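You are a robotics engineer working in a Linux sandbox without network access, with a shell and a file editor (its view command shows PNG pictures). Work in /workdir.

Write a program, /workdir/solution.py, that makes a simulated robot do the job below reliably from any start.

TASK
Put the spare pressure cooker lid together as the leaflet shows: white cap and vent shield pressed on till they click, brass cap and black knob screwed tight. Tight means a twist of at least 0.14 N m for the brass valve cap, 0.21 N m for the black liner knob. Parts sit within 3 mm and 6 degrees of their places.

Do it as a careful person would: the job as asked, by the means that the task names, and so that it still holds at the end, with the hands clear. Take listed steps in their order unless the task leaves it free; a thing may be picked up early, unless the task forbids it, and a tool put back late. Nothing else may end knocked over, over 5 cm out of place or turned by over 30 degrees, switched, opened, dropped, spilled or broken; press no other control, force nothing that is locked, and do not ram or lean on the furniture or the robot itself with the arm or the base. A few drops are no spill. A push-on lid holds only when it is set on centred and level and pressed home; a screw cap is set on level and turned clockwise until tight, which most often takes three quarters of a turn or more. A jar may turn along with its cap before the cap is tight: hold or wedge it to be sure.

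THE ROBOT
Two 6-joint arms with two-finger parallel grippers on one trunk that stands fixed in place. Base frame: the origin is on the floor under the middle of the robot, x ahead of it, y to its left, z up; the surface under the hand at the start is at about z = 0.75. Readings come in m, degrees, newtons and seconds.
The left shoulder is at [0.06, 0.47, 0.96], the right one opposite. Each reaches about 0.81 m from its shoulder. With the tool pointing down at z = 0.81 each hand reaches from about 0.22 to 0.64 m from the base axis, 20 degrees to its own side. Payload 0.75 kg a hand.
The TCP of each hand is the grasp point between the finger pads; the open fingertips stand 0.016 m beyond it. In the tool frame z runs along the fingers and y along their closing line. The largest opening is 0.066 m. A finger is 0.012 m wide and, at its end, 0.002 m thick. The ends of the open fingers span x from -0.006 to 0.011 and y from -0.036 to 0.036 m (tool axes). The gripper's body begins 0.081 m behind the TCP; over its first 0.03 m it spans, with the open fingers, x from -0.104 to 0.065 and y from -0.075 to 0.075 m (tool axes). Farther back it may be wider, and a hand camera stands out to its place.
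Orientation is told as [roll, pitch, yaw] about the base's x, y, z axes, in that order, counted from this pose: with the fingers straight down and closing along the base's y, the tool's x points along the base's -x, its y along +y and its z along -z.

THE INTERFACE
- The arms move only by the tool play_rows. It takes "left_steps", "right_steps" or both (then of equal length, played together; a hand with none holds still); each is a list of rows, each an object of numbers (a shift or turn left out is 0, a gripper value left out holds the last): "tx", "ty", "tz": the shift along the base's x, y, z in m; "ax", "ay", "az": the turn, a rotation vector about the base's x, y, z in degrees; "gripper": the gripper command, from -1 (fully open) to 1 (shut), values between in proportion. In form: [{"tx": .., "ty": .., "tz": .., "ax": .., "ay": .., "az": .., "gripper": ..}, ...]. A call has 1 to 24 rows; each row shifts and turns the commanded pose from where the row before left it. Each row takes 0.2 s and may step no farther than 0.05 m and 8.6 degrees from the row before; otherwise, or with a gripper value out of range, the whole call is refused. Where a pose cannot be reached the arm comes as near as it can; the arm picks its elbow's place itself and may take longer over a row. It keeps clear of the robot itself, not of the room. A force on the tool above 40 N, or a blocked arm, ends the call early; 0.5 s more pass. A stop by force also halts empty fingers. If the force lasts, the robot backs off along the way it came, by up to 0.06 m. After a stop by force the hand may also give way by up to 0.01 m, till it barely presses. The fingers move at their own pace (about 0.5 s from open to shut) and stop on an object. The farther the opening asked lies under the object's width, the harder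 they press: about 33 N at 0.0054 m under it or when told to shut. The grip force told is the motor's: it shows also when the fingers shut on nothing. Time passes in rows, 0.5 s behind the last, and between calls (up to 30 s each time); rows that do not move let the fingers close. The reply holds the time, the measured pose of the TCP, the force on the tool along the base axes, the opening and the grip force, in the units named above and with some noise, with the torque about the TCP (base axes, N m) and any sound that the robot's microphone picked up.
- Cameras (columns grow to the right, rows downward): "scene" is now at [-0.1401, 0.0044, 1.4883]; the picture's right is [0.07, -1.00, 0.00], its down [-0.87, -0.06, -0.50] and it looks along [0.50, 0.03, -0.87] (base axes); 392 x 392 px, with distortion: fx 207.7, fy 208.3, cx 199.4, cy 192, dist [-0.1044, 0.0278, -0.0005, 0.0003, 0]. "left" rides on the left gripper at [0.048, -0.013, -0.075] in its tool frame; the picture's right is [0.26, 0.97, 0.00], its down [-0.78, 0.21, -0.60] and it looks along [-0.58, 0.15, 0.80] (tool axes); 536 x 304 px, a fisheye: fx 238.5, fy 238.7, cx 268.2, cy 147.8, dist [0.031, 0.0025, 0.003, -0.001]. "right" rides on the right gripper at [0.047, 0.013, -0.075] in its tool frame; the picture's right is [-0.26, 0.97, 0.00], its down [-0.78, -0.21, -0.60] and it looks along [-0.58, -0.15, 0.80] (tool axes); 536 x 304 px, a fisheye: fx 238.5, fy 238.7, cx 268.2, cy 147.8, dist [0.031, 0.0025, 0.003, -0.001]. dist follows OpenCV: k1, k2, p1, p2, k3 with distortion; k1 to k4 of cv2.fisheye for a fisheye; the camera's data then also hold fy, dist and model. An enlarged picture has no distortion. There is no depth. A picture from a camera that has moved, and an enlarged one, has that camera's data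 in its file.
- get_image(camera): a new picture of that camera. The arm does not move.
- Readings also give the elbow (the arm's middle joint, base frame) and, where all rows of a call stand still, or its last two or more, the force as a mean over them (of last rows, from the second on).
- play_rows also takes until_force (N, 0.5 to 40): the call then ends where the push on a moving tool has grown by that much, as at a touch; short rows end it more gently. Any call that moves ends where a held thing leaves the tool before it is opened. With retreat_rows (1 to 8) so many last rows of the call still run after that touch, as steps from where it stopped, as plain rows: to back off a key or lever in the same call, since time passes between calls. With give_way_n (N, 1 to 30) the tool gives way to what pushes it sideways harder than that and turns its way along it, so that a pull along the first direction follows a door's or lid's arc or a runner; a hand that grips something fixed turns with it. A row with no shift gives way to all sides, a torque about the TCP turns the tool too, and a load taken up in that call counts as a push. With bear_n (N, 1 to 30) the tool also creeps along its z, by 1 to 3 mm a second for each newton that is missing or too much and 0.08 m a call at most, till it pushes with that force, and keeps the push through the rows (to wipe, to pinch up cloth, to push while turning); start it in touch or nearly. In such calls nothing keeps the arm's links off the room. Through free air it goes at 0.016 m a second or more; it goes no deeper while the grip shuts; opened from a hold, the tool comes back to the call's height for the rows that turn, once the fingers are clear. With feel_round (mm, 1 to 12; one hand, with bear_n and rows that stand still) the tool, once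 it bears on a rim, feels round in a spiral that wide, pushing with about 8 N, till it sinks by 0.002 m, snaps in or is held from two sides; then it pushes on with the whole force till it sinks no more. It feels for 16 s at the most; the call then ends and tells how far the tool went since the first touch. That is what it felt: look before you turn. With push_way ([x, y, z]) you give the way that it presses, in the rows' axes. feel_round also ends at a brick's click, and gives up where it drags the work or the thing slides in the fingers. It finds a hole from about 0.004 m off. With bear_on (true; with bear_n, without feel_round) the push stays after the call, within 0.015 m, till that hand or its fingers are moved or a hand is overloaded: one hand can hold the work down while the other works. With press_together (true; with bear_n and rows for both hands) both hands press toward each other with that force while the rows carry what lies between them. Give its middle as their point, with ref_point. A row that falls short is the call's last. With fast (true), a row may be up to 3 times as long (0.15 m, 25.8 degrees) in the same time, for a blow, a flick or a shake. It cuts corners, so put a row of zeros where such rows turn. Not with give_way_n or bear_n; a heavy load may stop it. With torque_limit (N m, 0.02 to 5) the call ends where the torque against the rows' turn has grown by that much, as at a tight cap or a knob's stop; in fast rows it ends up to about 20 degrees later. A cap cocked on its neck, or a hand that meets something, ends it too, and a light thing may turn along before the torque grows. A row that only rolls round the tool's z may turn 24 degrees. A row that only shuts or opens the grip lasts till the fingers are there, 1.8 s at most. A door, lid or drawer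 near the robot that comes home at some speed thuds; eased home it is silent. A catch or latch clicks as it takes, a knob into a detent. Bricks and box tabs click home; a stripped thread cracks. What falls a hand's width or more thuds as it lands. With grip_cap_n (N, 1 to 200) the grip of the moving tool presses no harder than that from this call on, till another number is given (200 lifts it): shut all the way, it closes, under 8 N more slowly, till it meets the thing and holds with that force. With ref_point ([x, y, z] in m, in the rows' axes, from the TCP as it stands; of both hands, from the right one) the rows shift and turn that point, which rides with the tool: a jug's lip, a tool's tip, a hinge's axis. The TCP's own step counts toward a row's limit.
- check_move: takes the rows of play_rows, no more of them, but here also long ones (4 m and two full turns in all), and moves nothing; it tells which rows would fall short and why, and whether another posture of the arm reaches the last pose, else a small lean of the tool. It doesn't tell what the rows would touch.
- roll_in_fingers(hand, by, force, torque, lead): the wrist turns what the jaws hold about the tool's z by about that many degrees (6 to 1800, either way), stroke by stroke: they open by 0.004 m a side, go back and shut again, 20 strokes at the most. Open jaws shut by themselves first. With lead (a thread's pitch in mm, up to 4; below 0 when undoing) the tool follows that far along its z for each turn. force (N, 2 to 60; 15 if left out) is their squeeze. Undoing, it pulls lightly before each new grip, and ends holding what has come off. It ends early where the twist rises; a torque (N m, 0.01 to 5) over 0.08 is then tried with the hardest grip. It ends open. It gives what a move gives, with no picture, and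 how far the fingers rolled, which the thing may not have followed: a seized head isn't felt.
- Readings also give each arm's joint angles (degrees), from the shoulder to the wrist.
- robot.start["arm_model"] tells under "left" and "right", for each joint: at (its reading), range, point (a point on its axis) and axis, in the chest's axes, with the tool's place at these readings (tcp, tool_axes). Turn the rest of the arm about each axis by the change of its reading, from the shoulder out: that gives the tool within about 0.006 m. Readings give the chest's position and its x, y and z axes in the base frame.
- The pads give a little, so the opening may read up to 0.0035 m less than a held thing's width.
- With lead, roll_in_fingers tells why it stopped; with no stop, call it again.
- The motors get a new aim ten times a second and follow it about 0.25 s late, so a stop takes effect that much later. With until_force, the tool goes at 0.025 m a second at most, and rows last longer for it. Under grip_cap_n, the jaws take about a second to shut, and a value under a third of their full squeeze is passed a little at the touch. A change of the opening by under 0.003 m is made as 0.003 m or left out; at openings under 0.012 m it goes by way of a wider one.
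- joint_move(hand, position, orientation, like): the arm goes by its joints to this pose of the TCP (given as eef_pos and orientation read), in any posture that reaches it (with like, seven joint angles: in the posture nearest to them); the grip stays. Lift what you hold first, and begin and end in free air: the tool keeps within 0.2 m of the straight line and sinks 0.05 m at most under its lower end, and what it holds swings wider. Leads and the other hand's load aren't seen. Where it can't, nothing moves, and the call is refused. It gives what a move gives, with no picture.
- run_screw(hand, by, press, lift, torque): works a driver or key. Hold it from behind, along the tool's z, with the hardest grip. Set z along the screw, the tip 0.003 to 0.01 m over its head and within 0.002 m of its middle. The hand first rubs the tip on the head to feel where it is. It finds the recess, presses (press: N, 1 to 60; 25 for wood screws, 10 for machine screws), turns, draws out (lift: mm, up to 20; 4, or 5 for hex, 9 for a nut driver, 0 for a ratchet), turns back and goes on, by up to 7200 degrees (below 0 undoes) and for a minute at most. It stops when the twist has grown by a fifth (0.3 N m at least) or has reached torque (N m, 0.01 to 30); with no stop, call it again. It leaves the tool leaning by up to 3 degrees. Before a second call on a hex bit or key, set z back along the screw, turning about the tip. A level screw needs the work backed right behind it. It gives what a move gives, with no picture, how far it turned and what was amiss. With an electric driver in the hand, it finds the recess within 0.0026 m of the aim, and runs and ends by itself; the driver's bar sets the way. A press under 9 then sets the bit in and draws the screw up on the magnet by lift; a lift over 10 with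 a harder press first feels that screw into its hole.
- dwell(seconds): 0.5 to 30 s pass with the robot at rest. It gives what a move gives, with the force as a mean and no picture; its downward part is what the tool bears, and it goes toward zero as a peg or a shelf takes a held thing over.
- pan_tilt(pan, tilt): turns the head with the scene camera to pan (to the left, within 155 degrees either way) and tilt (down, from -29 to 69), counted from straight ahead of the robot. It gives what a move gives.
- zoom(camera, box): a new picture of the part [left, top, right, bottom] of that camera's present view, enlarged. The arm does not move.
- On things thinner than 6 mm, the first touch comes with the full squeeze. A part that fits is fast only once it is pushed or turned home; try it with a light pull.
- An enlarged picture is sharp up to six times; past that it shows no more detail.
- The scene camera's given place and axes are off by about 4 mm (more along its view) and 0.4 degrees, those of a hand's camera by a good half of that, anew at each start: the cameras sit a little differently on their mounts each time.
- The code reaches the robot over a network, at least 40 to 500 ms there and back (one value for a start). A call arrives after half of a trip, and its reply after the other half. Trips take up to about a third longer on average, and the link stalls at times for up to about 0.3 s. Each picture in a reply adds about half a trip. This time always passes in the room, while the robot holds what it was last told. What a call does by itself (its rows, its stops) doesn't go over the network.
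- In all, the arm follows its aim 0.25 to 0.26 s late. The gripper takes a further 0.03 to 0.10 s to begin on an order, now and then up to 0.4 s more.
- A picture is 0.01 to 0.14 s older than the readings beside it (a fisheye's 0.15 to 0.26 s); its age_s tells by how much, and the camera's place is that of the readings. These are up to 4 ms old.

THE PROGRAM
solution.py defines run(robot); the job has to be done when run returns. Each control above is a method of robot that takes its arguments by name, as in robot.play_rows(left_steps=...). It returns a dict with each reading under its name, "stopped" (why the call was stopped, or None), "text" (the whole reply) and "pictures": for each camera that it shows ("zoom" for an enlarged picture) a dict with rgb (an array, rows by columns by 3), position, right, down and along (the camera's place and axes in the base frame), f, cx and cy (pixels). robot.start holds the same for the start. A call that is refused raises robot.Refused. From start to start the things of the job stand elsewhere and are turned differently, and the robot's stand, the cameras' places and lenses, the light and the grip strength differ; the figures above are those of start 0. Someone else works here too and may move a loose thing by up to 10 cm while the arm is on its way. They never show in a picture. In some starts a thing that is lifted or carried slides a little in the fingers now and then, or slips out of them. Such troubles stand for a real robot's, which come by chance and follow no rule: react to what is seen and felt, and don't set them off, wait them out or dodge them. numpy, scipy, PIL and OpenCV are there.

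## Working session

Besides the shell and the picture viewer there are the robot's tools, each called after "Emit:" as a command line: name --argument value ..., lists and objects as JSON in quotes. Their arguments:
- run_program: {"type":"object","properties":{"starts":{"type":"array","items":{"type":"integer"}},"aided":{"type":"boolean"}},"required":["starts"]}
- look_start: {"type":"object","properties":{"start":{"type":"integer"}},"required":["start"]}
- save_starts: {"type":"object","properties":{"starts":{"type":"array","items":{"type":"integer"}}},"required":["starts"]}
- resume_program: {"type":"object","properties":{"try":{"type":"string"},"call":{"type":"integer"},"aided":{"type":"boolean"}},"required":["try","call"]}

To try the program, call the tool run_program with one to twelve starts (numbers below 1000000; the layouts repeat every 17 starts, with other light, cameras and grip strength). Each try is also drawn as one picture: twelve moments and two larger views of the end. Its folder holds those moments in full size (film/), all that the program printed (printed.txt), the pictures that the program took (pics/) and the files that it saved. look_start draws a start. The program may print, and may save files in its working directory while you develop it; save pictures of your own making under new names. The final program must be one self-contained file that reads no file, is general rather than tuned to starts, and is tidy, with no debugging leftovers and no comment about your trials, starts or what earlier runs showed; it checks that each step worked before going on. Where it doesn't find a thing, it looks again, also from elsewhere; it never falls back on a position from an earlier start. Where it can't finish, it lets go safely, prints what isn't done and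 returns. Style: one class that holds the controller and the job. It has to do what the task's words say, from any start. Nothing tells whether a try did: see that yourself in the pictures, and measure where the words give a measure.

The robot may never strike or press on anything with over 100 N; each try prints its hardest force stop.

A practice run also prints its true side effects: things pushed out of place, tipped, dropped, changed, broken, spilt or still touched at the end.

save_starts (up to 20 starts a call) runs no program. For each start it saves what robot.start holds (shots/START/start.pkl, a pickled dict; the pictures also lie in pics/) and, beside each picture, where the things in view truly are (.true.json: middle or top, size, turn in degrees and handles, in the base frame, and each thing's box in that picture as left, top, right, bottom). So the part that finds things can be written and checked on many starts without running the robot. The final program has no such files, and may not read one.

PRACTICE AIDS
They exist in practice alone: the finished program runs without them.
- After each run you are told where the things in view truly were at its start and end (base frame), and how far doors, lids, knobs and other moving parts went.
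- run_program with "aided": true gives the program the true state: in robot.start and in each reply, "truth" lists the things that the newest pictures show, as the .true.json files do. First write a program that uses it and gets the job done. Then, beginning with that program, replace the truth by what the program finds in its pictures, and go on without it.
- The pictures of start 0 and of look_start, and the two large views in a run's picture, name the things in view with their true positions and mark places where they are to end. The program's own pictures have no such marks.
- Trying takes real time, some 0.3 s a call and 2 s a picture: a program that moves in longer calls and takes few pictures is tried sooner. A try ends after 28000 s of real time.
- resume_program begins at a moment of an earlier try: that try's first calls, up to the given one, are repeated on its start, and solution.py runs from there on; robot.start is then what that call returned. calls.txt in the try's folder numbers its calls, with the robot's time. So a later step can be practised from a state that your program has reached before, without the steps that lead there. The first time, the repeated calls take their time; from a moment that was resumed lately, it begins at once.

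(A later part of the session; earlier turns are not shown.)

```bash
cd /workdir && grep "TRIAL\|UNDER\|GOT\|DRAW\|drag left\|lidfit\|PRINT\|inspect" runs/050_start*/log.txt | cut -c1-220
```

```text
runs/050_start171/log.txt:[64 141s] inspect black knob True [ 414.7 -367.5  773.9] lean 0.1 (truth [ 414. -365.  772.] tilt 0 yaw -112.0 @64)
runs/050_start171/log.txt:[67 150s] inspect plunger True [ 382.9 -288.7  764.6] lean 1.6 (truth [ 381. -285.  763.] tilt 0 yaw -165.0 @67)
runs/050_start171/log.txt:[69 154s] inspect vent shield True [ 351.7 -234.6  763.9] lean 0.2 (truth [ 349. -231.  762.] tilt 0 yaw 52.0 @69)
runs/050_start171/log.txt:[72 163s] inspect white cap False (truth [351. -28. 760.] tilt 90 yaw 63.0 @72)
runs/050_start171/log.txt:[74 167s] inspect white cap True [354.9 -30.6 760.5] lean 90.2 (truth [351. -28. 760.] tilt 90 yaw 63.0 @74)
runs/050_start171/log.txt:[77 175s] inspect red float True [ 381.8 -102.9  763.1] lean 0.5 (truth [377. -99. 762.] tilt 0 yaw 85.0 @77)
runs/050_start171/log.txt:[80 182s] inspect brass cap False (truth [298.  94. 764.] tilt 0 yaw 47.0 @80)
runs/050_start171/log.txt:[82 188s] inspect brass cap False (truth [298.  94. 764.] tilt 0 yaw 47.0 @82)
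runs/050_start171/log.txt:[96 207s] inspect brass cap True [302.9  90.  764.8] lean 0.2 (truth [298.  94. 764.] tilt 0 yaw 47.0 @96)
runs/050_start171/log.txt:[106 234s] inspect red float True [ 381.9 -102.9  762.6] lean 0.3 (truth [377. -99. 762.] tilt 0 yaw 85.0 @106)
runs/050_start171/log.txt:[106 234s] TRIAL red float 140
runs/050_start171/log.txt:[131 284s] inspect red float True [427.6  26.6 773.3] lean 0.1 (truth [422.  29. 774.] tilt 0 yaw 115.0 @131)
runs/050_start171/log.txt:[131 284s] DRAW [541.6 -74.9 796. ] lean 0.0 az 0 yaw -0.5 -> [507.2 -44.3 796. ]
runs/050_start171/log.txt:[143 306s]   drag left [-18.2  20.1  -0.3   0.1   0.3   2.3] F [12.8  6.9 -3.3] M [-0.09  0.01 -0.02] (truth [522. -60. 798.] tilt 0 yaw -91.0 @143)
runs/050_start171/log.txt:[148 312s]  lidfit 0.45 [ 15.2  -21.88  -0.58  -0.71  -0.89   2.81]
runs/050_start171/log.txt:[148 312s] DRAWN [507.2 -44.3 796. ] [522.4 -66.2 795.4] lean 1.1 az 143 yaw 2.3 (truth [521. -60. 797.] tilt 0 yaw -91.0 @148)
runs/050_start171/log.txt:[148 312s] UNDER red float r 133.0 lean 0
runs/050_start171/log.txt:[150 318s] inspect red float False (truth [422.  29. 774.] tilt 0 yaw 115.0 @150)
runs/050_start171/log.txt:[164 337s] inspect red float True [427.9  23.9 774. ] lean 0.4 (truth [422.  29. 774.] tilt 0 yaw 115.0 @164)
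runs/050_start171/log.txt:[179 367s] GOT red float 55
runs/050_start171/log.txt:[191 392s] DRAW [522.4 -66.2 795.4] lean 1.1 az 143 yaw 2.3 -> [541.6 -74.9 796. ]
runs/050_start171/log.txt:[204 414s]   drag left [ 12.9 -11.2   0.2   0.1  -0.7  -1.4] F [-14.6  -8.7   3.8] M [-0.03 -0.04 -0.04] (truth [527. -57. 797.] tilt 0 yaw -91.0 @204)
runs/050_start171/log.txt:[209 420s]  lidfit 0.72 [-10.64  13.49   0.91   0.62   0.75  -4.08]
runs/050_start171/log.txt:[209 420s] DRAWN [541.6 -74.9 796. ] [530.9 -61.4 796.3] lean 0.2 az 140 yaw -1.8 (truth [527. -57. 797.] tilt 0 yaw -91.0 @209)
runs/050_start171/log.txt:[211 425s] inspect white cap True [356.1 -31.2 760.6] lean 89.7 (truth [351. -28. 760.] tilt 90 yaw 63.0 @211)
runs/050_start171/log.txt:[211 425s] TRIAL white cap 220
runs/050_start171/log.txt:[240 481s] inspect white cap True [ 413.3 -158.8  773.4] lean 89.7 (truth [ 411. -156.  772.] tilt 90 yaw 138.0 @240)
runs/050_start171/log.txt:[240 481s] DRAW [530.9 -61.4 796.3] lean 0.2 az 140 yaw -1.8 -> [494.7 -91.4 796.3]
runs/050_start171/log.txt:[252 504s]   drag left [-1.9 -0.4 -0.3 -0.4  0.2  0.5] F [ 8.4  8.8 -0.8] M [ 0.21 -0.13 -0.06] (truth [493. -87. 797.] tilt 0 yaw -91.0 @252)
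runs/050_start171/log.txt:[257 510s]  lidfit 0.71 [ 1.94  0.35  0.07 -0.01 -0.01  0.34]
runs/050_start171/log.txt:[257 510s] DRAWN [494.7 -91.4 796.3] [496.7 -91.1 796.4] lean 0.2 az 139 yaw -1.5 (truth [493. -87. 797.] tilt 0 yaw -91.0 @257)
runs/050_start171/log.txt:[257 510s] UNDER white cap r 107.0 lean 90
runs/050_start171/log.txt:[259 515s] inspect white cap False (truth [ 411. -156.  772.] tilt 90 yaw 138.0 @259)
runs/050_start171/log.txt:[273 534s] inspect white cap False (truth [ 411. -156.  772.] tilt 90 yaw 138.0 @273)
runs/050_start171/log.txt:[280 555s] inspect white cap True [ 414.2 -159.1  773.6] lean 89.7 (truth [ 411. -156.  772.] tilt 90 yaw 138.0 @280)
runs/050_start171/log.txt:[280 555s] DRAW [496.7 -91.1 796.4] lean 0.2 az 139 yaw -1.5 -> [522.1 -65.6 796.4]
runs/050_start171/log.txt:[293 580s]   drag left [ 1.3  3.5  0.8  0.6 -0.5  0.2] F [-12.4 -11.8   2.4] M [ 0.14 -0.05 -0.07] (truth [516. -66. 797.] tilt 0 yaw -90.0 @293)
runs/050_start171/log.txt:[298 586s]  lidfit 0.71 [-1.94 -4.41 -0.31  0.02 -0.01  0.67]
runs/050_start171/log.txt:[298 586s] DRAWN [522.1 -65.6 796.4] [520.2 -70.  796.1] lean 0.2 az 146 yaw -0.8 (truth [516. -66. 797.] tilt 0 yaw -90.0 @298)
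runs/050_start171/log.txt:[303 599s] inspect white cap True [ 413.4 -158.6  773. ] lean 89.7 (truth [ 411. -156.  772.] tilt 90 yaw 138.0 @303)
runs/050_start171/log.txt:[325 644s] inspect white cap True [ 328.6 -178.2  761.2] lean 90.4 (truth [ 327. -176.  760.] tilt 90 yaw 31.0 @325)
runs/050_start171/log.txt:[337 668s] GOT white cap 158
runs/050_start171/log.txt:[355 699s] DRAW [520.2 -70.  796.1] lean 0.2 az 146 yaw -0.8 -> [530.9 -61.4 796.3]
runs/050_start171/log.txt:[365 716s]   drag left [ 3.2  0.9  0.6  0.2 -0.5  0.1] F [-8.8 -7.3  3.4] M [-0.14  0.19 -0.01] (truth [523. -58. 797.] tilt 0 yaw -92.0 @365)
runs/050_start171/log.txt:[370 722s]  lidfit 0.73 [-3.43 -1.43 -0.28 -0.02 -0.01 -2.18]
runs/050_start171/log.txt:[370 722s] DRAWN [530.9 -61.4 796.3] [527.5 -62.8 795.8] lean 0.2 az 140 yaw -3.0 (truth [523. -58. 797.] tilt 0 yaw -92.0 @370)
runs/050_start171/log.txt:[372 728s] inspect plunger True [ 381.9 -287.2  763.8] lean 0.3 (truth [ 381. -285.  763.] tilt 0 yaw -165.0 @372)
runs/050_start171/log.txt:[372 728s] TRIAL plunger 235
runs/050_start171/log.txt:[397 776s] inspect plunger True [ 440.3 -185.4  775.4] lean 0.6 (truth [ 438. -183.  775.] tilt 0 yaw 74.0 @397)
runs/050_start171/log.txt:[397 776s] DRAW [527.5 -62.8 795.8] lean 0.2 az 140 yaw -3.0 -> [503.7 -96.2 795.8]
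runs/050_start171/log.txt:[407 796s]   drag left [ 1.9 -5.1 -0.2 -0.2 -0.   0.1] F [ 8.5  9.  -5.8] M [ 0.22 -0.18 -0.07] (truth [498. -86. 797.] tilt 0 yaw -91.0 @407)
runs/050_start171/log.txt:[412 802s]  lidfit 0.71 [-1.94  4.71  0.48 -0.08 -0.02  0.89]
runs/050_start171/log.txt:[412 802s] DRAWN [503.7 -96.2 795.8] [501.8 -91.5 796.3] lean 0.3 az 130 yaw -2.1 (truth [498. -87. 797.] tilt 0 yaw -91.0 @412)
runs/050_start171/log.txt:[412 802s] UNDER plunger r 112.0 lean 1
runs/050_start171/log.txt:[414 808s] inspect plunger False (truth [ 438. -183.  775.] tilt 0 yaw 74.0 @414)
runs/050_start171/log.txt:[427 825s] inspect plunger True [ 440.2 -186.4  776.7] lean 0.1 (truth [ 438. -183.  775.] tilt 0 yaw 74.0 @427)
runs/050_start171/log.txt:[427 825s] DRAW [501.8 -91.5 796.3] lean 0.3 az 130 yaw -2.1 -> [515.6 -58.3 796.3]
runs/050_start171/log.txt:[437 845s]   drag left [-4.3  9.   0.8  0.8 -0.3  0.8] F [-7.2 -9.2  5.3] M [-0.25  0.26  0.  ] (truth [515. -63. 797.] tilt 0 yaw -91.0 @437)
runs/050_start171/log.txt:[442 851s]  lidfit 0.72 [ 3.34 -9.03 -0.38  0.12 -0.    0.72]
runs/050_start171/log.txt:[442 851s] DRAWN [515.6 -58.3 796.3] [518.9 -67.3 795.9] lean 0.2 az 155 yaw -1.3 (truth [515. -63. 797.] tilt 0 yaw -91.0 @442)
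runs/050_start171/log.txt:[444 856s] inspect plunger True [ 440.3 -185.2  775.7] lean 0.6 (truth [ 438. -183.  775.] tilt 0 yaw 74.0 @444)
runs/050_start171/log.txt:[457 876s] GOT plunger 74
runs/050_start171/log.txt:[468 895s] DRAW [518.9 -67.3 795.9] lean 0.2 az 155 yaw -1.3 -> [527.5 -62.8 795.8]
runs/050_start171/log.txt:[479 912s]   drag left [ 3.4 -0.3  0.3  0.2 -0.4  0.1] F [-10.2  -8.8   3.7] M [-0.01  0.07 -0.01] (truth [520. -59. 797.] tilt 0 yaw -92.0 @479)
runs/050_start171/log.txt:[484 919s]  lidfit 0.72 [-3.53 -0.09  0.23  0.05 -0.11 -0.84]
runs/050_start171/log.txt:[484 919s] DRAWN [527.5 -62.8 795.8] [524.  -62.9 796.1] lean 0.3 az 173 yaw -2.2 (truth [520. -59. 797.] tilt 0 yaw -92.0 @484)
runs/050_start171/log.txt:[486 923s] inspect brass cap True [303.4  92.4 764.5] lean 0.2 (truth [298.  94. 764.] tilt 0 yaw 47.0 @486)
runs/050_start171/log.txt:[486 923s] TRIAL brass cap 140
runs/050_start171/log.txt:[512 974s] inspect brass cap True [408.3  35.3 776.4] lean 0.3 (truth [403.  38. 776.] tilt 0 yaw 136.0 @512)
runs/050_start171/log.txt:[512 974s] DRAW [524.  -62.9 796.1] lean 0.3 az 173 yaw -2.2 -> [499.6 -42.2 796.1]
runs/050_start171/log.txt:[524 1002s]   drag left [-13.9  15.6   0.    0.3   0.1   2.2] F [11.4  4.3 -3.8] M [-0.09 -0.08 -0.04] (truth [509. -54. 798.] tilt 0 yaw -94.0 @524)
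runs/050_start171/log.txt:[529 1008s]  lidfit 0.48 [  9.57 -18.54  -1.97  -0.9   -0.75   1.88]
runs/050_start171/log.txt:[529 1008s] DRAWN [499.6 -42.2 796.1] [509.2 -60.8 794.2] lean 1.4 az 139 yaw -0.3 (truth [508. -53. 797.] tilt 0 yaw -93.0 @529)
runs/050_start171/log.txt:[529 1008s] UNDER brass cap r 139.0 lean 0
runs/050_start171/log.txt:[531 1012s] inspect brass cap False (truth [403.  38. 776.] tilt 0 yaw 136.0 @531)
runs/050_start171/log.txt:[545 1033s] inspect brass cap True [408.6  34.9 776.4] lean 0.3 (truth [403.  38. 776.] tilt 0 yaw 136.0 @545)
runs/050_start171/log.txt:[556 1048s] GOT brass cap 40
runs/050_start171/log.txt:[567 1066s] DRAW [509.2 -60.8 794.2] lean 1.4 az 139 yaw -0.3 -> [524.  -62.9 796.1]
runs/050_start171/log.txt:[582 1097s]   drag left [ 8.8 -4.7  0.2  0.4 -1.  -0.5] F [-15.5 -12.5   4.2] M [ 0.16 -0.03  0.04] (truth [514. -51. 797.] tilt 0 yaw -92.0 @582)
runs/050_start171/log.txt:[587 1103s]  lidfit 0.52 [-5.22  7.01  0.36  0.3   0.16 -2.19]
runs/050_start171/log.txt:[587 1103s] DRAWN [524.  -62.9 796.1] [518.8 -55.9 794.5] lean 1.1 az 143 yaw -2.5 (truth [514. -51. 797.] tilt 0 yaw -92.0 @587)
runs/050_start171/log.txt:[589 1109s] inspect vent shield True [ 351.8 -234.7  764. ] lean 0.2 (truth [ 349. -231.  762.] tilt 0 yaw 52.0 @589)
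runs/050_start171/log.txt:[589 1109s] TRIAL vent shield 125
runs/050_start171/log.txt:[616 1158s] PRINT trial vent shield the vent shield does not come down on the place for it
runs/050_start171/log.txt:[632 1193s] inspect black knob True [ 414.5 -367.3  773.7] lean 0.1 (truth [ 414. -365.  772.] tilt 0 yaw -112.0 @632)
runs/050_start171/log.txt:[632 1193s] TRIAL black knob 220
runs/050_start171/log.txt:[660 1242s] inspect black knob True [ 402.8 -154.5  773.3] lean 0.3 (truth [ 399. -151.  772.] tilt 0 yaw -82.0 @660)
runs/050_start171/log.txt:[660 1242s] DRAW [518.8 -55.9 794.5] lean 1.1 az 143 yaw -2.5 -> [488.3 -81.8 794.5]
runs/050_start171/log.txt:[669 1261s]   drag left [-3.3  0.3 -0.  -0.5 -0.1  0.9] F [11.6 10.8 -3.6] M [-0.15  0.1  -0.04] (truth [487. -77. 797.] tilt 0 yaw -94.0 @669)
runs/050_start171/log.txt:[674 1266s]  lidfit 0.72 [ 1.36 -0.8   1.43  0.29  0.95 -1.81]
runs/050_start171/log.txt:[674 1266s] DRAWN [488.3 -81.8 794.5] [489.6 -82.6 796. ] lean 0.4 az 73 yaw -4.3 (truth [487. -77. 797.] tilt 0 yaw -94.0 @674)
runs/050_start171/log.txt:[674 1266s] UNDER black knob r 113.0 lean 0
runs/050_start171/log.txt:[676 1272s] inspect black knob False (truth [ 399. -151.  772.] tilt 0 yaw -82.0 @676)
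runs/050_start171/log.txt:[692 1295s] inspect black knob True [ 402.8 -154.6  773.4] lean 0.2 (truth [ 399. -151.  772.] tilt 0 yaw -82.0 @692)
runs/050_start171/log.txt:[692 1295s] DRAW [489.6 -82.6 796. ] lean 0.4 az 73 yaw -4.3 -> [515.1 -57.2 796. ]
runs/050_start171/log.txt:[703 1316s]   drag left [ 1.9  3.5  1.1  0.4 -0.6  0.4] F [-13.2 -11.7   1.5] M [ 0.19 -0.02 -0.09] (truth [510. -56. 797.] tilt 0 yaw -94.0 @703)
runs/050_start171/log.txt:[708 1322s]  lidfit 0.71 [-1.26 -2.9   0.25  0.21 -0.25  0.07]
runs/050_start171/log.txt:[708 1322s] DRAWN [515.1 -57.2 796. ] [513.8 -60.1 796.2] lean 0.2 az 133 yaw -4.2 (truth [510. -56. 797.] tilt 0 yaw -94.0 @708)
runs/050_start171/log.txt:[710 1327s] inspect black knob True [ 402.4 -154.4  773.5] lean 0.3 (truth [ 399. -151.  772.] tilt 0 yaw -82.0 @710)
runs/050_start171/log.txt:[725 1349s] GOT black knob 83
runs/050_start171/log.txt:[736 1369s] DRAW [513.8 -60.1 796.2] lean 0.2 az 133 yaw -4.2 -> [518.8 -55.9 794.5]
runs/050_start171/log.txt:[745 1384s]   drag left [ 2.5  1.6  0.1  0.2 -0.6  0.1] F [-13.2 -11.7   4.4] M [-0.01  0.02 -0.05] (truth [512. -53. 797.] tilt 0 yaw -94.0 @745)
runs/050_start171/log.txt:[750 1390s]  lidfit 0.74 [-2.91 -1.73 -0.11  0.06 -0.05 -0.53]
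runs/050_start171/log.txt:[750 1390s] DRAWN [518.8 -55.9 794.5] [515.8 -57.6 796.1] lean 0.2 az 153 yaw -4.8 (truth [512. -53. 797.] tilt 0 yaw -94.0 @750)
runs/050_start179/log.txt:[62 129s] inspect vent shield True [ 354.8 -260.7  764.5] lean 0.2 (truth [ 357. -264.  762.] tilt 0 yaw -61.0 @62)
runs/050_start179/log.txt:[64 134s] inspect plunger True [ 366.3 -179.9  756.5] lean 90.4 (truth [ 368. -183.  755.] tilt 90 yaw 87.0 @64)
runs/050_start179/log.txt:[67 142s] inspect black knob True [ 453.3 -162.4  773.7] lean 0.2 (truth [ 457. -167.  772.] tilt 0 yaw 141.0 @67)
runs/050_start179/log.txt:[69 147s] inspect brass cap True [353.2  29.5 763.4] lean 89.7 (truth [356.  25. 764.] tilt 90 yaw 92.0 @69)
runs/050_start179/log.txt:[71 151s] inspect white cap True [397.4  83.7 770.4] lean 0.1 (truth [401.  80. 769.] tilt 0 yaw 110.0 @71)
runs/050_start179/log.txt:[76 168s] inspect red float True [351.4 223.4 761.9] lean 0.2 (truth [355. 220. 762.] tilt 0 yaw -163.0 @76)
runs/050_start179/log.txt:[89 204s] inspect red float True [351.1 223.5 761.8] lean 0.2 (truth [355. 220. 762.] tilt 0 yaw -163.0 @89)
runs/050_start179/log.txt:[89 204s] TRIAL red float 140
runs/050_start179/log.txt:[114 247s] inspect red float True [417.3 129.5 773.3] lean 0.2 (truth [422. 129. 774.] tilt 0 yaw -163.0 @114)
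runs/050_start179/log.txt:[114 247s] DRAW [534.3  33.5 796. ] lean 0.0 az 0 yaw 0.1 -> [500.3  61.4 796. ]
runs/050_start179/log.txt:[124 266s]   drag left [-3.4 -1.5 -0.4  0.1  0.2 -0.1] F [11.  -9.8 -5.5] M [0.14 0.23 0.02] (truth [508.  59. 797.] tilt 0 yaw -83.0 @124)
runs/050_start179/log.txt:[129 272s]  lidfit 0.68 [ 2.99  1.75  0.15 -0.08 -0.12  7.51]
runs/050_start179/log.txt:[129 272s] DRAWN [500.3  61.4 796. ] [503.3  63.2 796.1] lean 0.1 az 149 yaw 7.6 (truth [508.  60. 797.] tilt 0 yaw -83.0 @129)
runs/050_start179/log.txt:[129 272s] UNDER red float r 109.0 lean 0
runs/050_start179/log.txt:[131 278s] inspect red float False (truth [421. 129. 774.] tilt 4 yaw -163.0 @131)
runs/050_start179/log.txt:[150 308s] inspect red float True [418.6 131.5 773.6] lean 3.3 (truth [421. 129. 774.] tilt 4 yaw -163.0 @150)
runs/050_start179/log.txt:[152 312s] inspect white cap True [396.5  82.6 771. ] lean 0.1 (truth [401.  80. 769.] tilt 0 yaw 110.0 @152)
runs/050_start179/log.txt:[152 312s] DRAW [503.3  63.2 796.1] lean 0.1 az 149 yaw 7.6 -> [528.7  37.7 796.1]
runs/050_start179/log.txt:[162 331s]   drag left [ 5.5  2.   1.8 -0.7 -0.5  1.1] F [-14.   12.    1.1] M [-0.01 -0.22 -0.06] (truth [526.  35. 797.] tilt 0 yaw -75.0 @162)
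runs/050_start179/log.txt:[167 337s]  lidfit 0.69 [-7.36  0.36 -0.11  0.05  0.07  7.2 ]
< truncated lines 126-180 >
...xt:[535 1009s] inspect black knob False (truth [357. -94. 768.] tilt 36 yaw 136.0 @535)
runs/050_start179/log.txt:[548 1025s] inspect black knob False (truth [357. -94. 768.] tilt 36 yaw 136.0 @548)
runs/050_start179/log.txt:[553 1041s] inspect black knob False (truth [357. -94. 768.] tilt 36 yaw 136.0 @553)
runs/050_start179/log.txt:[567 1060s] inspect black knob False (truth [357. -94. 768.] tilt 36 yaw 136.0 @567)
runs/050_start179/log.txt:[572 1076s] inspect black knob False (truth [357. -94. 768.] tilt 36 yaw 136.0 @572)
runs/050_start179/log.txt:[581 1094s] inspect black knob False (truth [357. -94. 768.] tilt 36 yaw 136.0 @581)
runs/050_start179/log.txt:[587 1110s] inspect black knob False (truth [357. -94. 768.] tilt 36 yaw 136.0 @587)
runs/050_start179/log.txt:[597 1133s] inspect black knob False (truth [357. -94. 768.] tilt 36 yaw 136.0 @597)
runs/050_start179/log.txt:[599 1138s] inspect black knob False (truth [357. -94. 768.] tilt 36 yaw 136.0 @599)
runs/050_start179/log.txt:[615 1183s] inspect black knob False (truth [357. -94. 768.] tilt 36 yaw 136.0 @615)
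runs/050_start179/log.txt:[621 1198s] inspect black knob False (truth [357. -94. 768.] tilt 36 yaw 136.0 @621)
runs/050_start179/log.txt:[623 1201s] inspect black knob False (truth [357. -94. 768.] tilt 36 yaw 136.0 @623)
runs/050_start179/log.txt:[632 1227s] inspect black knob False (truth [357. -94. 768.] tilt 36 yaw 136.0 @632)
runs/050_start179/log.txt:[649 1266s] PRINT black knob the black knob is not to be found
runs/050_start179/log.txt:[665 1285s] inspect black knob False (truth [357. -94. 768.] tilt 36 yaw 136.0 @665)
runs/050_start179/log.txt:[672 1306s] inspect black knob False (truth [357. -94. 768.] tilt 36 yaw 136.0 @672)
runs/050_start179/log.txt:[686 1326s] inspect black knob False (truth [357. -94. 768.] tilt 36 yaw 136.0 @686)
runs/050_start179/log.txt:[691 1343s] inspect black knob False (truth [357. -94. 768.] tilt 36 yaw 136.0 @691)
runs/050_start179/log.txt:[708 1378s] inspect black knob False (truth [357. -94. 768.] tilt 36 yaw 136.0 @708)
runs/050_start179/log.txt:[734 1450s] inspect black knob False (truth [357. -94. 768.] tilt 36 yaw 136.0 @734)
runs/050_start179/log.txt:[746 1488s] inspect black knob False (truth [357. -94. 768.] tilt 36 yaw 136.0 @746)
runs/050_start179/log.txt:[748 1492s] inspect black knob False (truth [357. -94. 768.] tilt 36 yaw 136.0 @748)
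runs/050_start179/log.txt:[757 1517s] inspect black knob False (truth [357. -94. 768.] tilt 36 yaw 136.0 @757)
runs/050_start179/log.txt:[757 1517s] PRINT black knob the black knob is not to be found
runs/050_start179/log.txt:[774 1540s] inspect black knob False (truth [357. -94. 768.] tilt 36 yaw 136.0 @774)
runs/050_start179/log.txt:[779 1558s] inspect black knob False (truth [357. -94. 768.] tilt 36 yaw 136.0 @779)
runs/050_start179/log.txt:[795 1582s] inspect black knob False (truth [357. -94. 768.] tilt 36 yaw 136.0 @795)
runs/050_start179/log.txt:[800 1598s] inspect black knob False (truth [357. -94. 768.] tilt 36 yaw 136.0 @800)
runs/050_start179/log.txt:[829 1672s] inspect black knob False (truth [357. -94. 768.] tilt 36 yaw 136.0 @829)
runs/050_start179/log.txt:[845 1720s] inspect black knob False (truth [357. -94. 768.] tilt 36 yaw 136.0 @845)
runs/050_start179/log.txt:[866 1771s] inspect black knob False (truth [357. -94. 768.] tilt 36 yaw 136.0 @866)
runs/050_start179/log.txt:[872 1791s] PRINT black knob the black knob is not to be found
runs/050_start179/log.txt:[875 1795s] DRAW [436.3 -18.8 796.3] lean 0.1 az 152 yaw 8.3 -> [469.3   7.4 796.4]
runs/050_start179/log.txt:[887 1822s]   drag left [17.9 14.7  0.1  0.3 -0.4  2.1] F [-3.9 -1.2  1.1] M [0.15 0.12 0.02] (truth [455. -10. 798.] tilt 0 yaw -81.0 @887)
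runs/050_start179/log.txt:[892 1828s]  lidfit 0.67 [-18.14 -14.69   0.03   0.03   0.05   0.58]
runs/050_start179/log.txt:[892 1828s] DRAWN [469.3   7.4 796.4] [451.2  -7.3 796.4] lean 0.0 az 154 yaw 8.8 (truth [455. -10. 797.] tilt 0 yaw -81.0 @892)
runs/050_start180/log.txt:[71 155s] inspect black knob True [ 351.3 -294.   761.2] lean 0.6 (truth [ 349. -295.  760.] tilt 0 yaw 152.0 @71)
runs/050_start180/log.txt:[73 160s] inspect vent shield True [ 344.5 -105.7  762.7] lean 0.4 (truth [ 342. -106.  762.] tilt 0 yaw 168.0 @73)
runs/050_start180/log.txt:[75 164s] inspect red float True [375.9 -20.1 752.8] lean 90.0 (truth [373. -20. 756.] tilt 90 yaw 93.0 @75)
runs/050_start180/log.txt:[77 168s] inspect plunger True [383.6  39.1 762.7] lean 0.4 (truth [381.  39. 763.] tilt 0 yaw 77.0 @77)
runs/050_start180/log.txt:[79 173s] inspect brass cap True [362.8  95.6 761.3] lean 89.1 (truth [360.  96. 763.] tilt 89 yaw -84.0 @79)
runs/050_start180/log.txt:[84 189s] inspect white cap True [415.9 183.  770.1] lean 0.3 (truth [415. 183. 769.] tilt 0 yaw 122.0 @84)
runs/050_start180/log.txt:[97 222s] inspect red float True [375.9 -21.  755.2] lean 90.2 (truth [373. -20. 756.] tilt 90 yaw 93.0 @97)
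runs/050_start180/log.txt:[97 222s] TRIAL red float 140
runs/050_start180/log.txt:[101 230s] PRINT trial red float the red float is no longer where it was
runs/050_start180/log.txt:[107 241s] inspect white cap True [416.  182.9 770.4] lean 0.3 (truth [415. 183. 769.] tilt 0 yaw 122.0 @107)
runs/050_start180/log.txt:[107 241s] TRIAL white cap 220
runs/050_start180/log.txt:[130 281s] inspect white cap True [424.1 -66.7 769.6] lean 0.1 (truth [422. -67. 769.] tilt 0 yaw 77.0 @130)
runs/050_start180/log.txt:[130 281s] DRAW [540.3  30.9 796. ] lean 0.0 az 0 yaw 0.1 -> [500.5  -2.6 796. ]
runs/050_start180/log.txt:[143 303s]   drag left [-11.1 -12.6  -0.5  -0.4  -0.1  -1.5] F [ 7.1 -5.  -5.3] M [-0.11 -0.25 -0.05] (truth [509.   9. 797.] tilt 0 yaw -89.0 @143)
runs/050_start180/log.txt:[148 309s]  lidfit 0.74 [10.34 12.51 -0.19  0.03 -0.17  1.44]
runs/050_start180/log.txt:[148 309s] DRAWN [500.5  -2.6 796. ] [510.8   9.9 795.8] lean 0.2 az -169 yaw 1.5 (truth [509.  10. 797.] tilt 0 yaw -89.0 @148)
runs/050_start180/log.txt:[148 309s] UNDER white cap r 116.0 lean 0
runs/050_start180/log.txt:[150 314s] inspect white cap False (truth [422. -67. 769.] tilt 0 yaw 77.0 @150)
runs/050_start180/log.txt:[164 330s] inspect white cap True [424.  -66.2 769.9] lean 0.3 (truth [422. -67. 769.] tilt 0 yaw 77.0 @164)
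runs/050_start180/log.txt:[166 335s] inspect red float False (truth [340. -67. 756.] tilt 90 yaw -79.0 @166)
runs/050_start180/log.txt:[186 370s] inspect red float False (truth [340. -67. 756.] tilt 90 yaw -79.0 @186)
runs/050_start180/log.txt:[206 405s] inspect red float False (truth [340. -67. 756.] tilt 90 yaw -79.0 @206)
runs/050_start180/log.txt:[219 436s] inspect red float True [342.2 -65.7 756.4] lean 90.9 (truth [340. -67. 756.] tilt 90 yaw -79.0 @219)
runs/050_start180/log.txt:[246 483s] inspect white cap True [424.1 -66.  770.2] lean 0.4 (truth [422. -67. 769.] tilt 0 yaw 77.0 @246)
runs/050_start180/log.txt:[246 483s] DRAW [510.8   9.9 795.8] lean 0.2 az -169 yaw 1.5 -> [536.2  35.4 795.8]
runs/050_start180/log.txt:[259 511s]   drag left [21.4 22.6  0.   0.3 -0.4  2.1] F [-3.2 -1.6  0.2] M [0.15 0.2  0.1 ] (truth [513.  12. 798.] tilt 0 yaw -88.0 @259)
runs/050_start180/log.txt:[264 517s]  lidfit 0.73 [-7.56 -8.74  0.13  0.03  0.04  2.76]
runs/050_start180/log.txt:[264 517s] DRAWN [536.2  35.4 795.8] [528.7  26.6 795.9] lean 0.1 az -148 yaw 4.3 (truth [527.  26. 797.] tilt 0 yaw -86.0 @264)
runs/050_start180/log.txt:[266 522s] inspect white cap True [424.8 -68.3 769.9] lean 0.4 (truth [422. -67. 769.] tilt 0 yaw 77.0 @266)
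runs/050_start180/log.txt:[282 552s] GOT white cap 243
runs/050_start180/log.txt:[295 573s] DRAW [528.7  26.6 795.9] lean 0.1 az -148 yaw 4.3 -> [540.3  30.9 796. ]
runs/050_start180/log.txt:[309 602s]   drag left [ 7.4  5.8  0.3 -0.3 -0.3  1. ] F [-11.2   7.5   3. ] M [ 0.18  0.09 -0.09] (truth [531.  25. 797.] tilt 0 yaw -87.0 @309)
runs/050_start180/log.txt:[314 607s]  lidfit 0.73 [-7.64 -5.93  0.14 -0.05 -0.05 -1.04]
runs/050_start180/log.txt:[314 607s] DRAWN [540.3  30.9 796. ] [532.6  24.9 796.1] lean 0.2 az -171 yaw 3.2 (truth [531.  25. 797.] tilt 0 yaw -87.0 @314)
runs/050_start180/log.txt:[316 611s] inspect plunger True [382.1  38.6 764.6] lean 2.0 (truth [381.  39. 763.] tilt 0 yaw 77.0 @316)
runs/050_start180/log.txt:[316 611s] TRIAL plunger 235
runs/050_start180/log.txt:[343 664s] inspect plunger True [ 445.5 -101.6  774.8] lean 0.3 (truth [ 444. -102.  775.] tilt 0 yaw 136.0 @343)
runs/050_start180/log.txt:[343 664s] DRAW [532.6  24.9 796.1] lean 0.2 az -171 yaw 3.2 -> [507.1 -12.1 796.1]
runs/050_start180/log.txt:[358 694s]   drag left [-20.7 -19.3   0.1  -0.3   0.5  -2.3] F [0.1 5.8 2.5] M [0.08 0.23 0.06] (truth [525.   7. 797.] tilt 0 yaw -89.0 @358)
runs/050_start180/log.txt:[363 700s]  lidfit 0.36 [15.14 23.51 -0.65  0.34 -1.16 -8.29]
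runs/050_start180/log.txt:[363 700s] DRAWN [507.1 -12.1 796.1] [522.3  11.4 795.4] lean 1.4 az -169 yaw -5.0 (truth [525.   7. 797.] tilt 0 yaw -89.0 @363)
runs/050_start180/log.txt:[363 700s] UNDER plunger r 137.0 lean 0
runs/050_start180/log.txt:[365 704s] inspect plunger False (truth [ 444. -102.  775.] tilt 0 yaw 136.0 @365)
runs/050_start180/log.txt:[379 722s] inspect plunger True [ 445.7 -101.7  775.2] lean 0.3 (truth [ 444. -102.  775.] tilt 0 yaw 136.0 @379)
runs/050_start180/log.txt:[389 736s] GOT plunger 37
runs/050_start180/log.txt:[402 758s] DRAW [522.3  11.4 795.4] lean 1.4 az -169 yaw -5.0 -> [532.6  24.9 796.1]
runs/050_start180/log.txt:[415 784s]   drag left [10.6 12.5  0.   0.3 -0.   1.5] F [  9.1 -11.4  -6.1] M [-0.26 -0.09 -0.07] (truth [525.   8. 797.] tilt 0 yaw -89.0 @415)
runs/050_start180/log.txt:[420 789s]  lidfit 0.42 [ -8.29 -13.1   -0.46  -0.27  -0.18   1.72]
runs/050_start180/log.txt:[420 789s] DRAWN [532.6  24.9 796.1] [524.4  11.8 795. ] lean 1.5 az -179 yaw -3.3 (truth [525.   8. 797.] tilt 0 yaw -89.0 @420)
runs/050_start180/log.txt:[425 802s] inspect brass cap True [361.7  94.9 764. ] lean 89.0 (truth [360.  96. 763.] tilt 89 yaw -84.0 @425)
runs/050_start180/log.txt:[425 802s] TRIAL brass cap 140
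runs/050_start180/log.txt:[452 845s] inspect brass cap True [407.4 110.4 776.2] lean 89.1 (truth [406. 110. 775.] tilt 89 yaw -129.0 @452)
runs/050_start180/log.txt:[452 845s] DRAW [524.4  11.8 795. ] lean 1.5 az -179 yaw -3.3 -> [500.7  31.8 795. ]
runs/050_start180/log.txt:[463 864s]   drag left [-3.5 -1.2 -0.3  0.2  0.2 -0.4] F [ 13.4 -13.8  -5.2] M [0.04 0.13 0.03] (truth [506.  29. 798.] tilt 0 yaw -89.0 @463)
runs/050_start180/log.txt:[468 870s]  lidfit 0.44 [ 3.33  1.77 -0.69 -0.63 -0.79 -1.68]
runs/050_start180/log.txt:[468 870s] DRAWN [500.7  31.8 795. ] [504.   33.6 794.3] lean 2.4 az 164 yaw -5.0 (truth [505.  30. 797.] tilt 0 yaw -89.0 @468)
runs/050_start180/log.txt:[468 870s] UNDER brass cap r 123.0 lean 89
runs/050_start180/log.txt:[470 875s] inspect brass cap False (truth [406. 110. 775.] tilt 89 yaw -129.0 @470)
runs/050_start180/log.txt:[487 900s] inspect brass cap True [407.3 110.2 775.8] lean 89.1 (truth [406. 110. 775.] tilt 89 yaw -129.0 @487)
runs/050_start180/log.txt:[498 918s] GOT brass cap 48
runs/050_start180/log.txt:[510 940s] DRAW [504.   33.6 794.3] lean 2.4 az 164 yaw -5.0 -> [524.4  11.8 795. ]
runs/050_start180/log.txt:[523 962s]   drag left [-1.  -5.1  1.2 -0.6 -0.5 -0.2] F [-14.4  16.6   2.2] M [-0.11 -0.06 -0.14] (truth [525.  14. 797.] tilt 0 yaw -92.0 @523)
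runs/050_start180/log.txt:[528 967s]  lidfit 0.74 [3.2  2.72 1.54 0.64 2.18 3.65]
runs/050_start180/log.txt:[528 967s] DRAWN [524.4  11.8 795. ] [527.6  14.5 795.8] lean 0.2 az -160 yaw -1.3 (truth [526.  14. 797.] tilt 0 yaw -92.0 @528)
runs/050_start180/log.txt:[530 971s] inspect vent shield True [ 344.3 -106.1  763. ] lean 0.2 (truth [ 342. -106.  762.] tilt 0 yaw 168.0 @530)
runs/050_start180/log.txt:[530 971s] TRIAL vent shield 125
runs/050_start180/log.txt:[553 1008s] inspect vent shield True [440.9 140.4 775.3] lean 0.5 (truth [440. 140. 774.] tilt 0 yaw 123.0 @553)
runs/050_start180/log.txt:[553 1008s] DRAW [527.6  14.5 795.8] lean 0.2 az -160 yaw -1.3 -> [506.   45.8 795.8]
runs/050_start180/log.txt:[563 1026s]   drag left [ 2.3  4.8 -0.3  0.1  0.3  0.8] F [ 3.5 -3.4 -8.2] M [-0.16 -0.06  0.  ] (truth [502.  40. 797.] tilt 0 yaw -92.0 @563)
runs/050_start180/log.txt:[568 1032s]  lidfit 0.74 [-2.51 -5.48 -0.    0.04  0.01 -0.05]
runs/050_start180/log.txt:[568 1032s] DRAWN [506.   45.8 795.8] [503.5  40.4 795.8] lean 0.2 az -148 yaw -1.4 (truth [502.  40. 797.] tilt 0 yaw -92.0 @568)
runs/050_start180/log.txt:[568 1032s] UNDER vent shield r 118.0 lean 0
runs/050_start180/log.txt:[570 1036s] inspect vent shield False (truth [440. 140. 774.] tilt 0 yaw 123.0 @570)
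runs/050_start180/log.txt:[584 1052s] inspect vent shield True [440.6 140.2 775.6] lean 0.3 (truth [440. 140. 774.] tilt 0 yaw 123.0 @584)
runs/050_start180/log.txt:[584 1052s] DRAW [503.5  40.4 795.8] lean 0.2 az -148 yaw -1.4 -> [517.3   7.1 795.8]
runs/050_start180/log.txt:[596 1072s]   drag left [-4.2 -9.3  1.2 -0.8 -0.4 -0.3] F [-14.4  16.3   2.4] M [-0.14 -0.11 -0.02] (truth [518.  17. 797.] tilt 0 yaw -92.0 @596)
runs/050_start180/log.txt:[601 1078s]  lidfit 0.75 [ 2.8  11.05 -0.13 -0.03 -0.01 -0.3 ]
runs/050_start180/log.txt:[601 1078s] DRAWN [517.3   7.1 795.8] [520.1  18.1 795.7] lean 0.2 az -160 yaw -1.7 (truth [518.  17. 797.] tilt 0 yaw -92.0 @601)
runs/050_start180/log.txt:[603 1083s] inspect vent shield True [440.8 140.  775.5] lean 0.5 (truth [440. 140. 774.] tilt 0 yaw 123.0 @603)
runs/050_start180/log.txt:[615 1098s] GOT vent shield 66
runs/050_start180/log.txt:[626 1116s] DRAW [520.1  18.1 795.7] lean 0.2 az -160 yaw -1.7 -> [527.6  14.5 795.8]
runs/050_start180/log.txt:[636 1132s]   drag left [ 3.2 -0.5  0.3 -0.5 -0.3  0.7] F [-10.    9.9   4.6] M [ 0.23  0.06 -0.06] (truth [522.  15. 797.] tilt 0 yaw -93.0 @636)
runs/050_start180/log.txt:[641 1137s]  lidfit 0.75 [-3.5   0.82  0.39 -0.03 -0.01 -0.6 ]
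runs/050_start180/log.txt:[641 1137s] DRAWN [527.6  14.5 795.8] [524.1  15.4 796.1] lean 0.2 az -171 yaw -2.3 (truth [522.  15. 797.] tilt 0 yaw -93.0 @641)
runs/050_start180/log.txt:[652 1168s] inspect black knob True [ 351.5 -294.   761.2] lean 0.6 (truth [ 349. -295.  760.] tilt 0 yaw 152.0 @652)
runs/050_start180/log.txt:[652 1168s] TRIAL black knob 220
runs/050_start180/log.txt:[677 1217s] inspect black knob True [408.4 -81.4 772.6] lean 0.5 (truth [406. -82. 772.] tilt 0 yaw -43.0 @677)
runs/050_start180/log.txt:[677 1217s] DRAW [524.1  15.4 796.1] lean 0.2 az -171 yaw -2.3 -> [493.4 -10.3 796.1]
runs/050_start180/log.txt:[690 1245s]   drag left [-30.4 -25.6   0.1  -0.1   1.   -3.2] F [12.3 -3.6  3.5] M [-0.19 -0.04  0.  ] (truth [522.  14. 797.] tilt 0 yaw -93.0 @690)
runs/050_start180/log.txt:[695 1251s]  lidfit 0.18 [14.03 28.    2.37  0.32 -0.03  7.21]
runs/050_start180/log.txt:[695 1251s] PRINT trial black knob the lid is not where it was
runs/050_start180/log.txt:[705 1270s]  lidfit 0.69 [ 0.88  0.16  0.02  0.05 -0.14  0.43]
```

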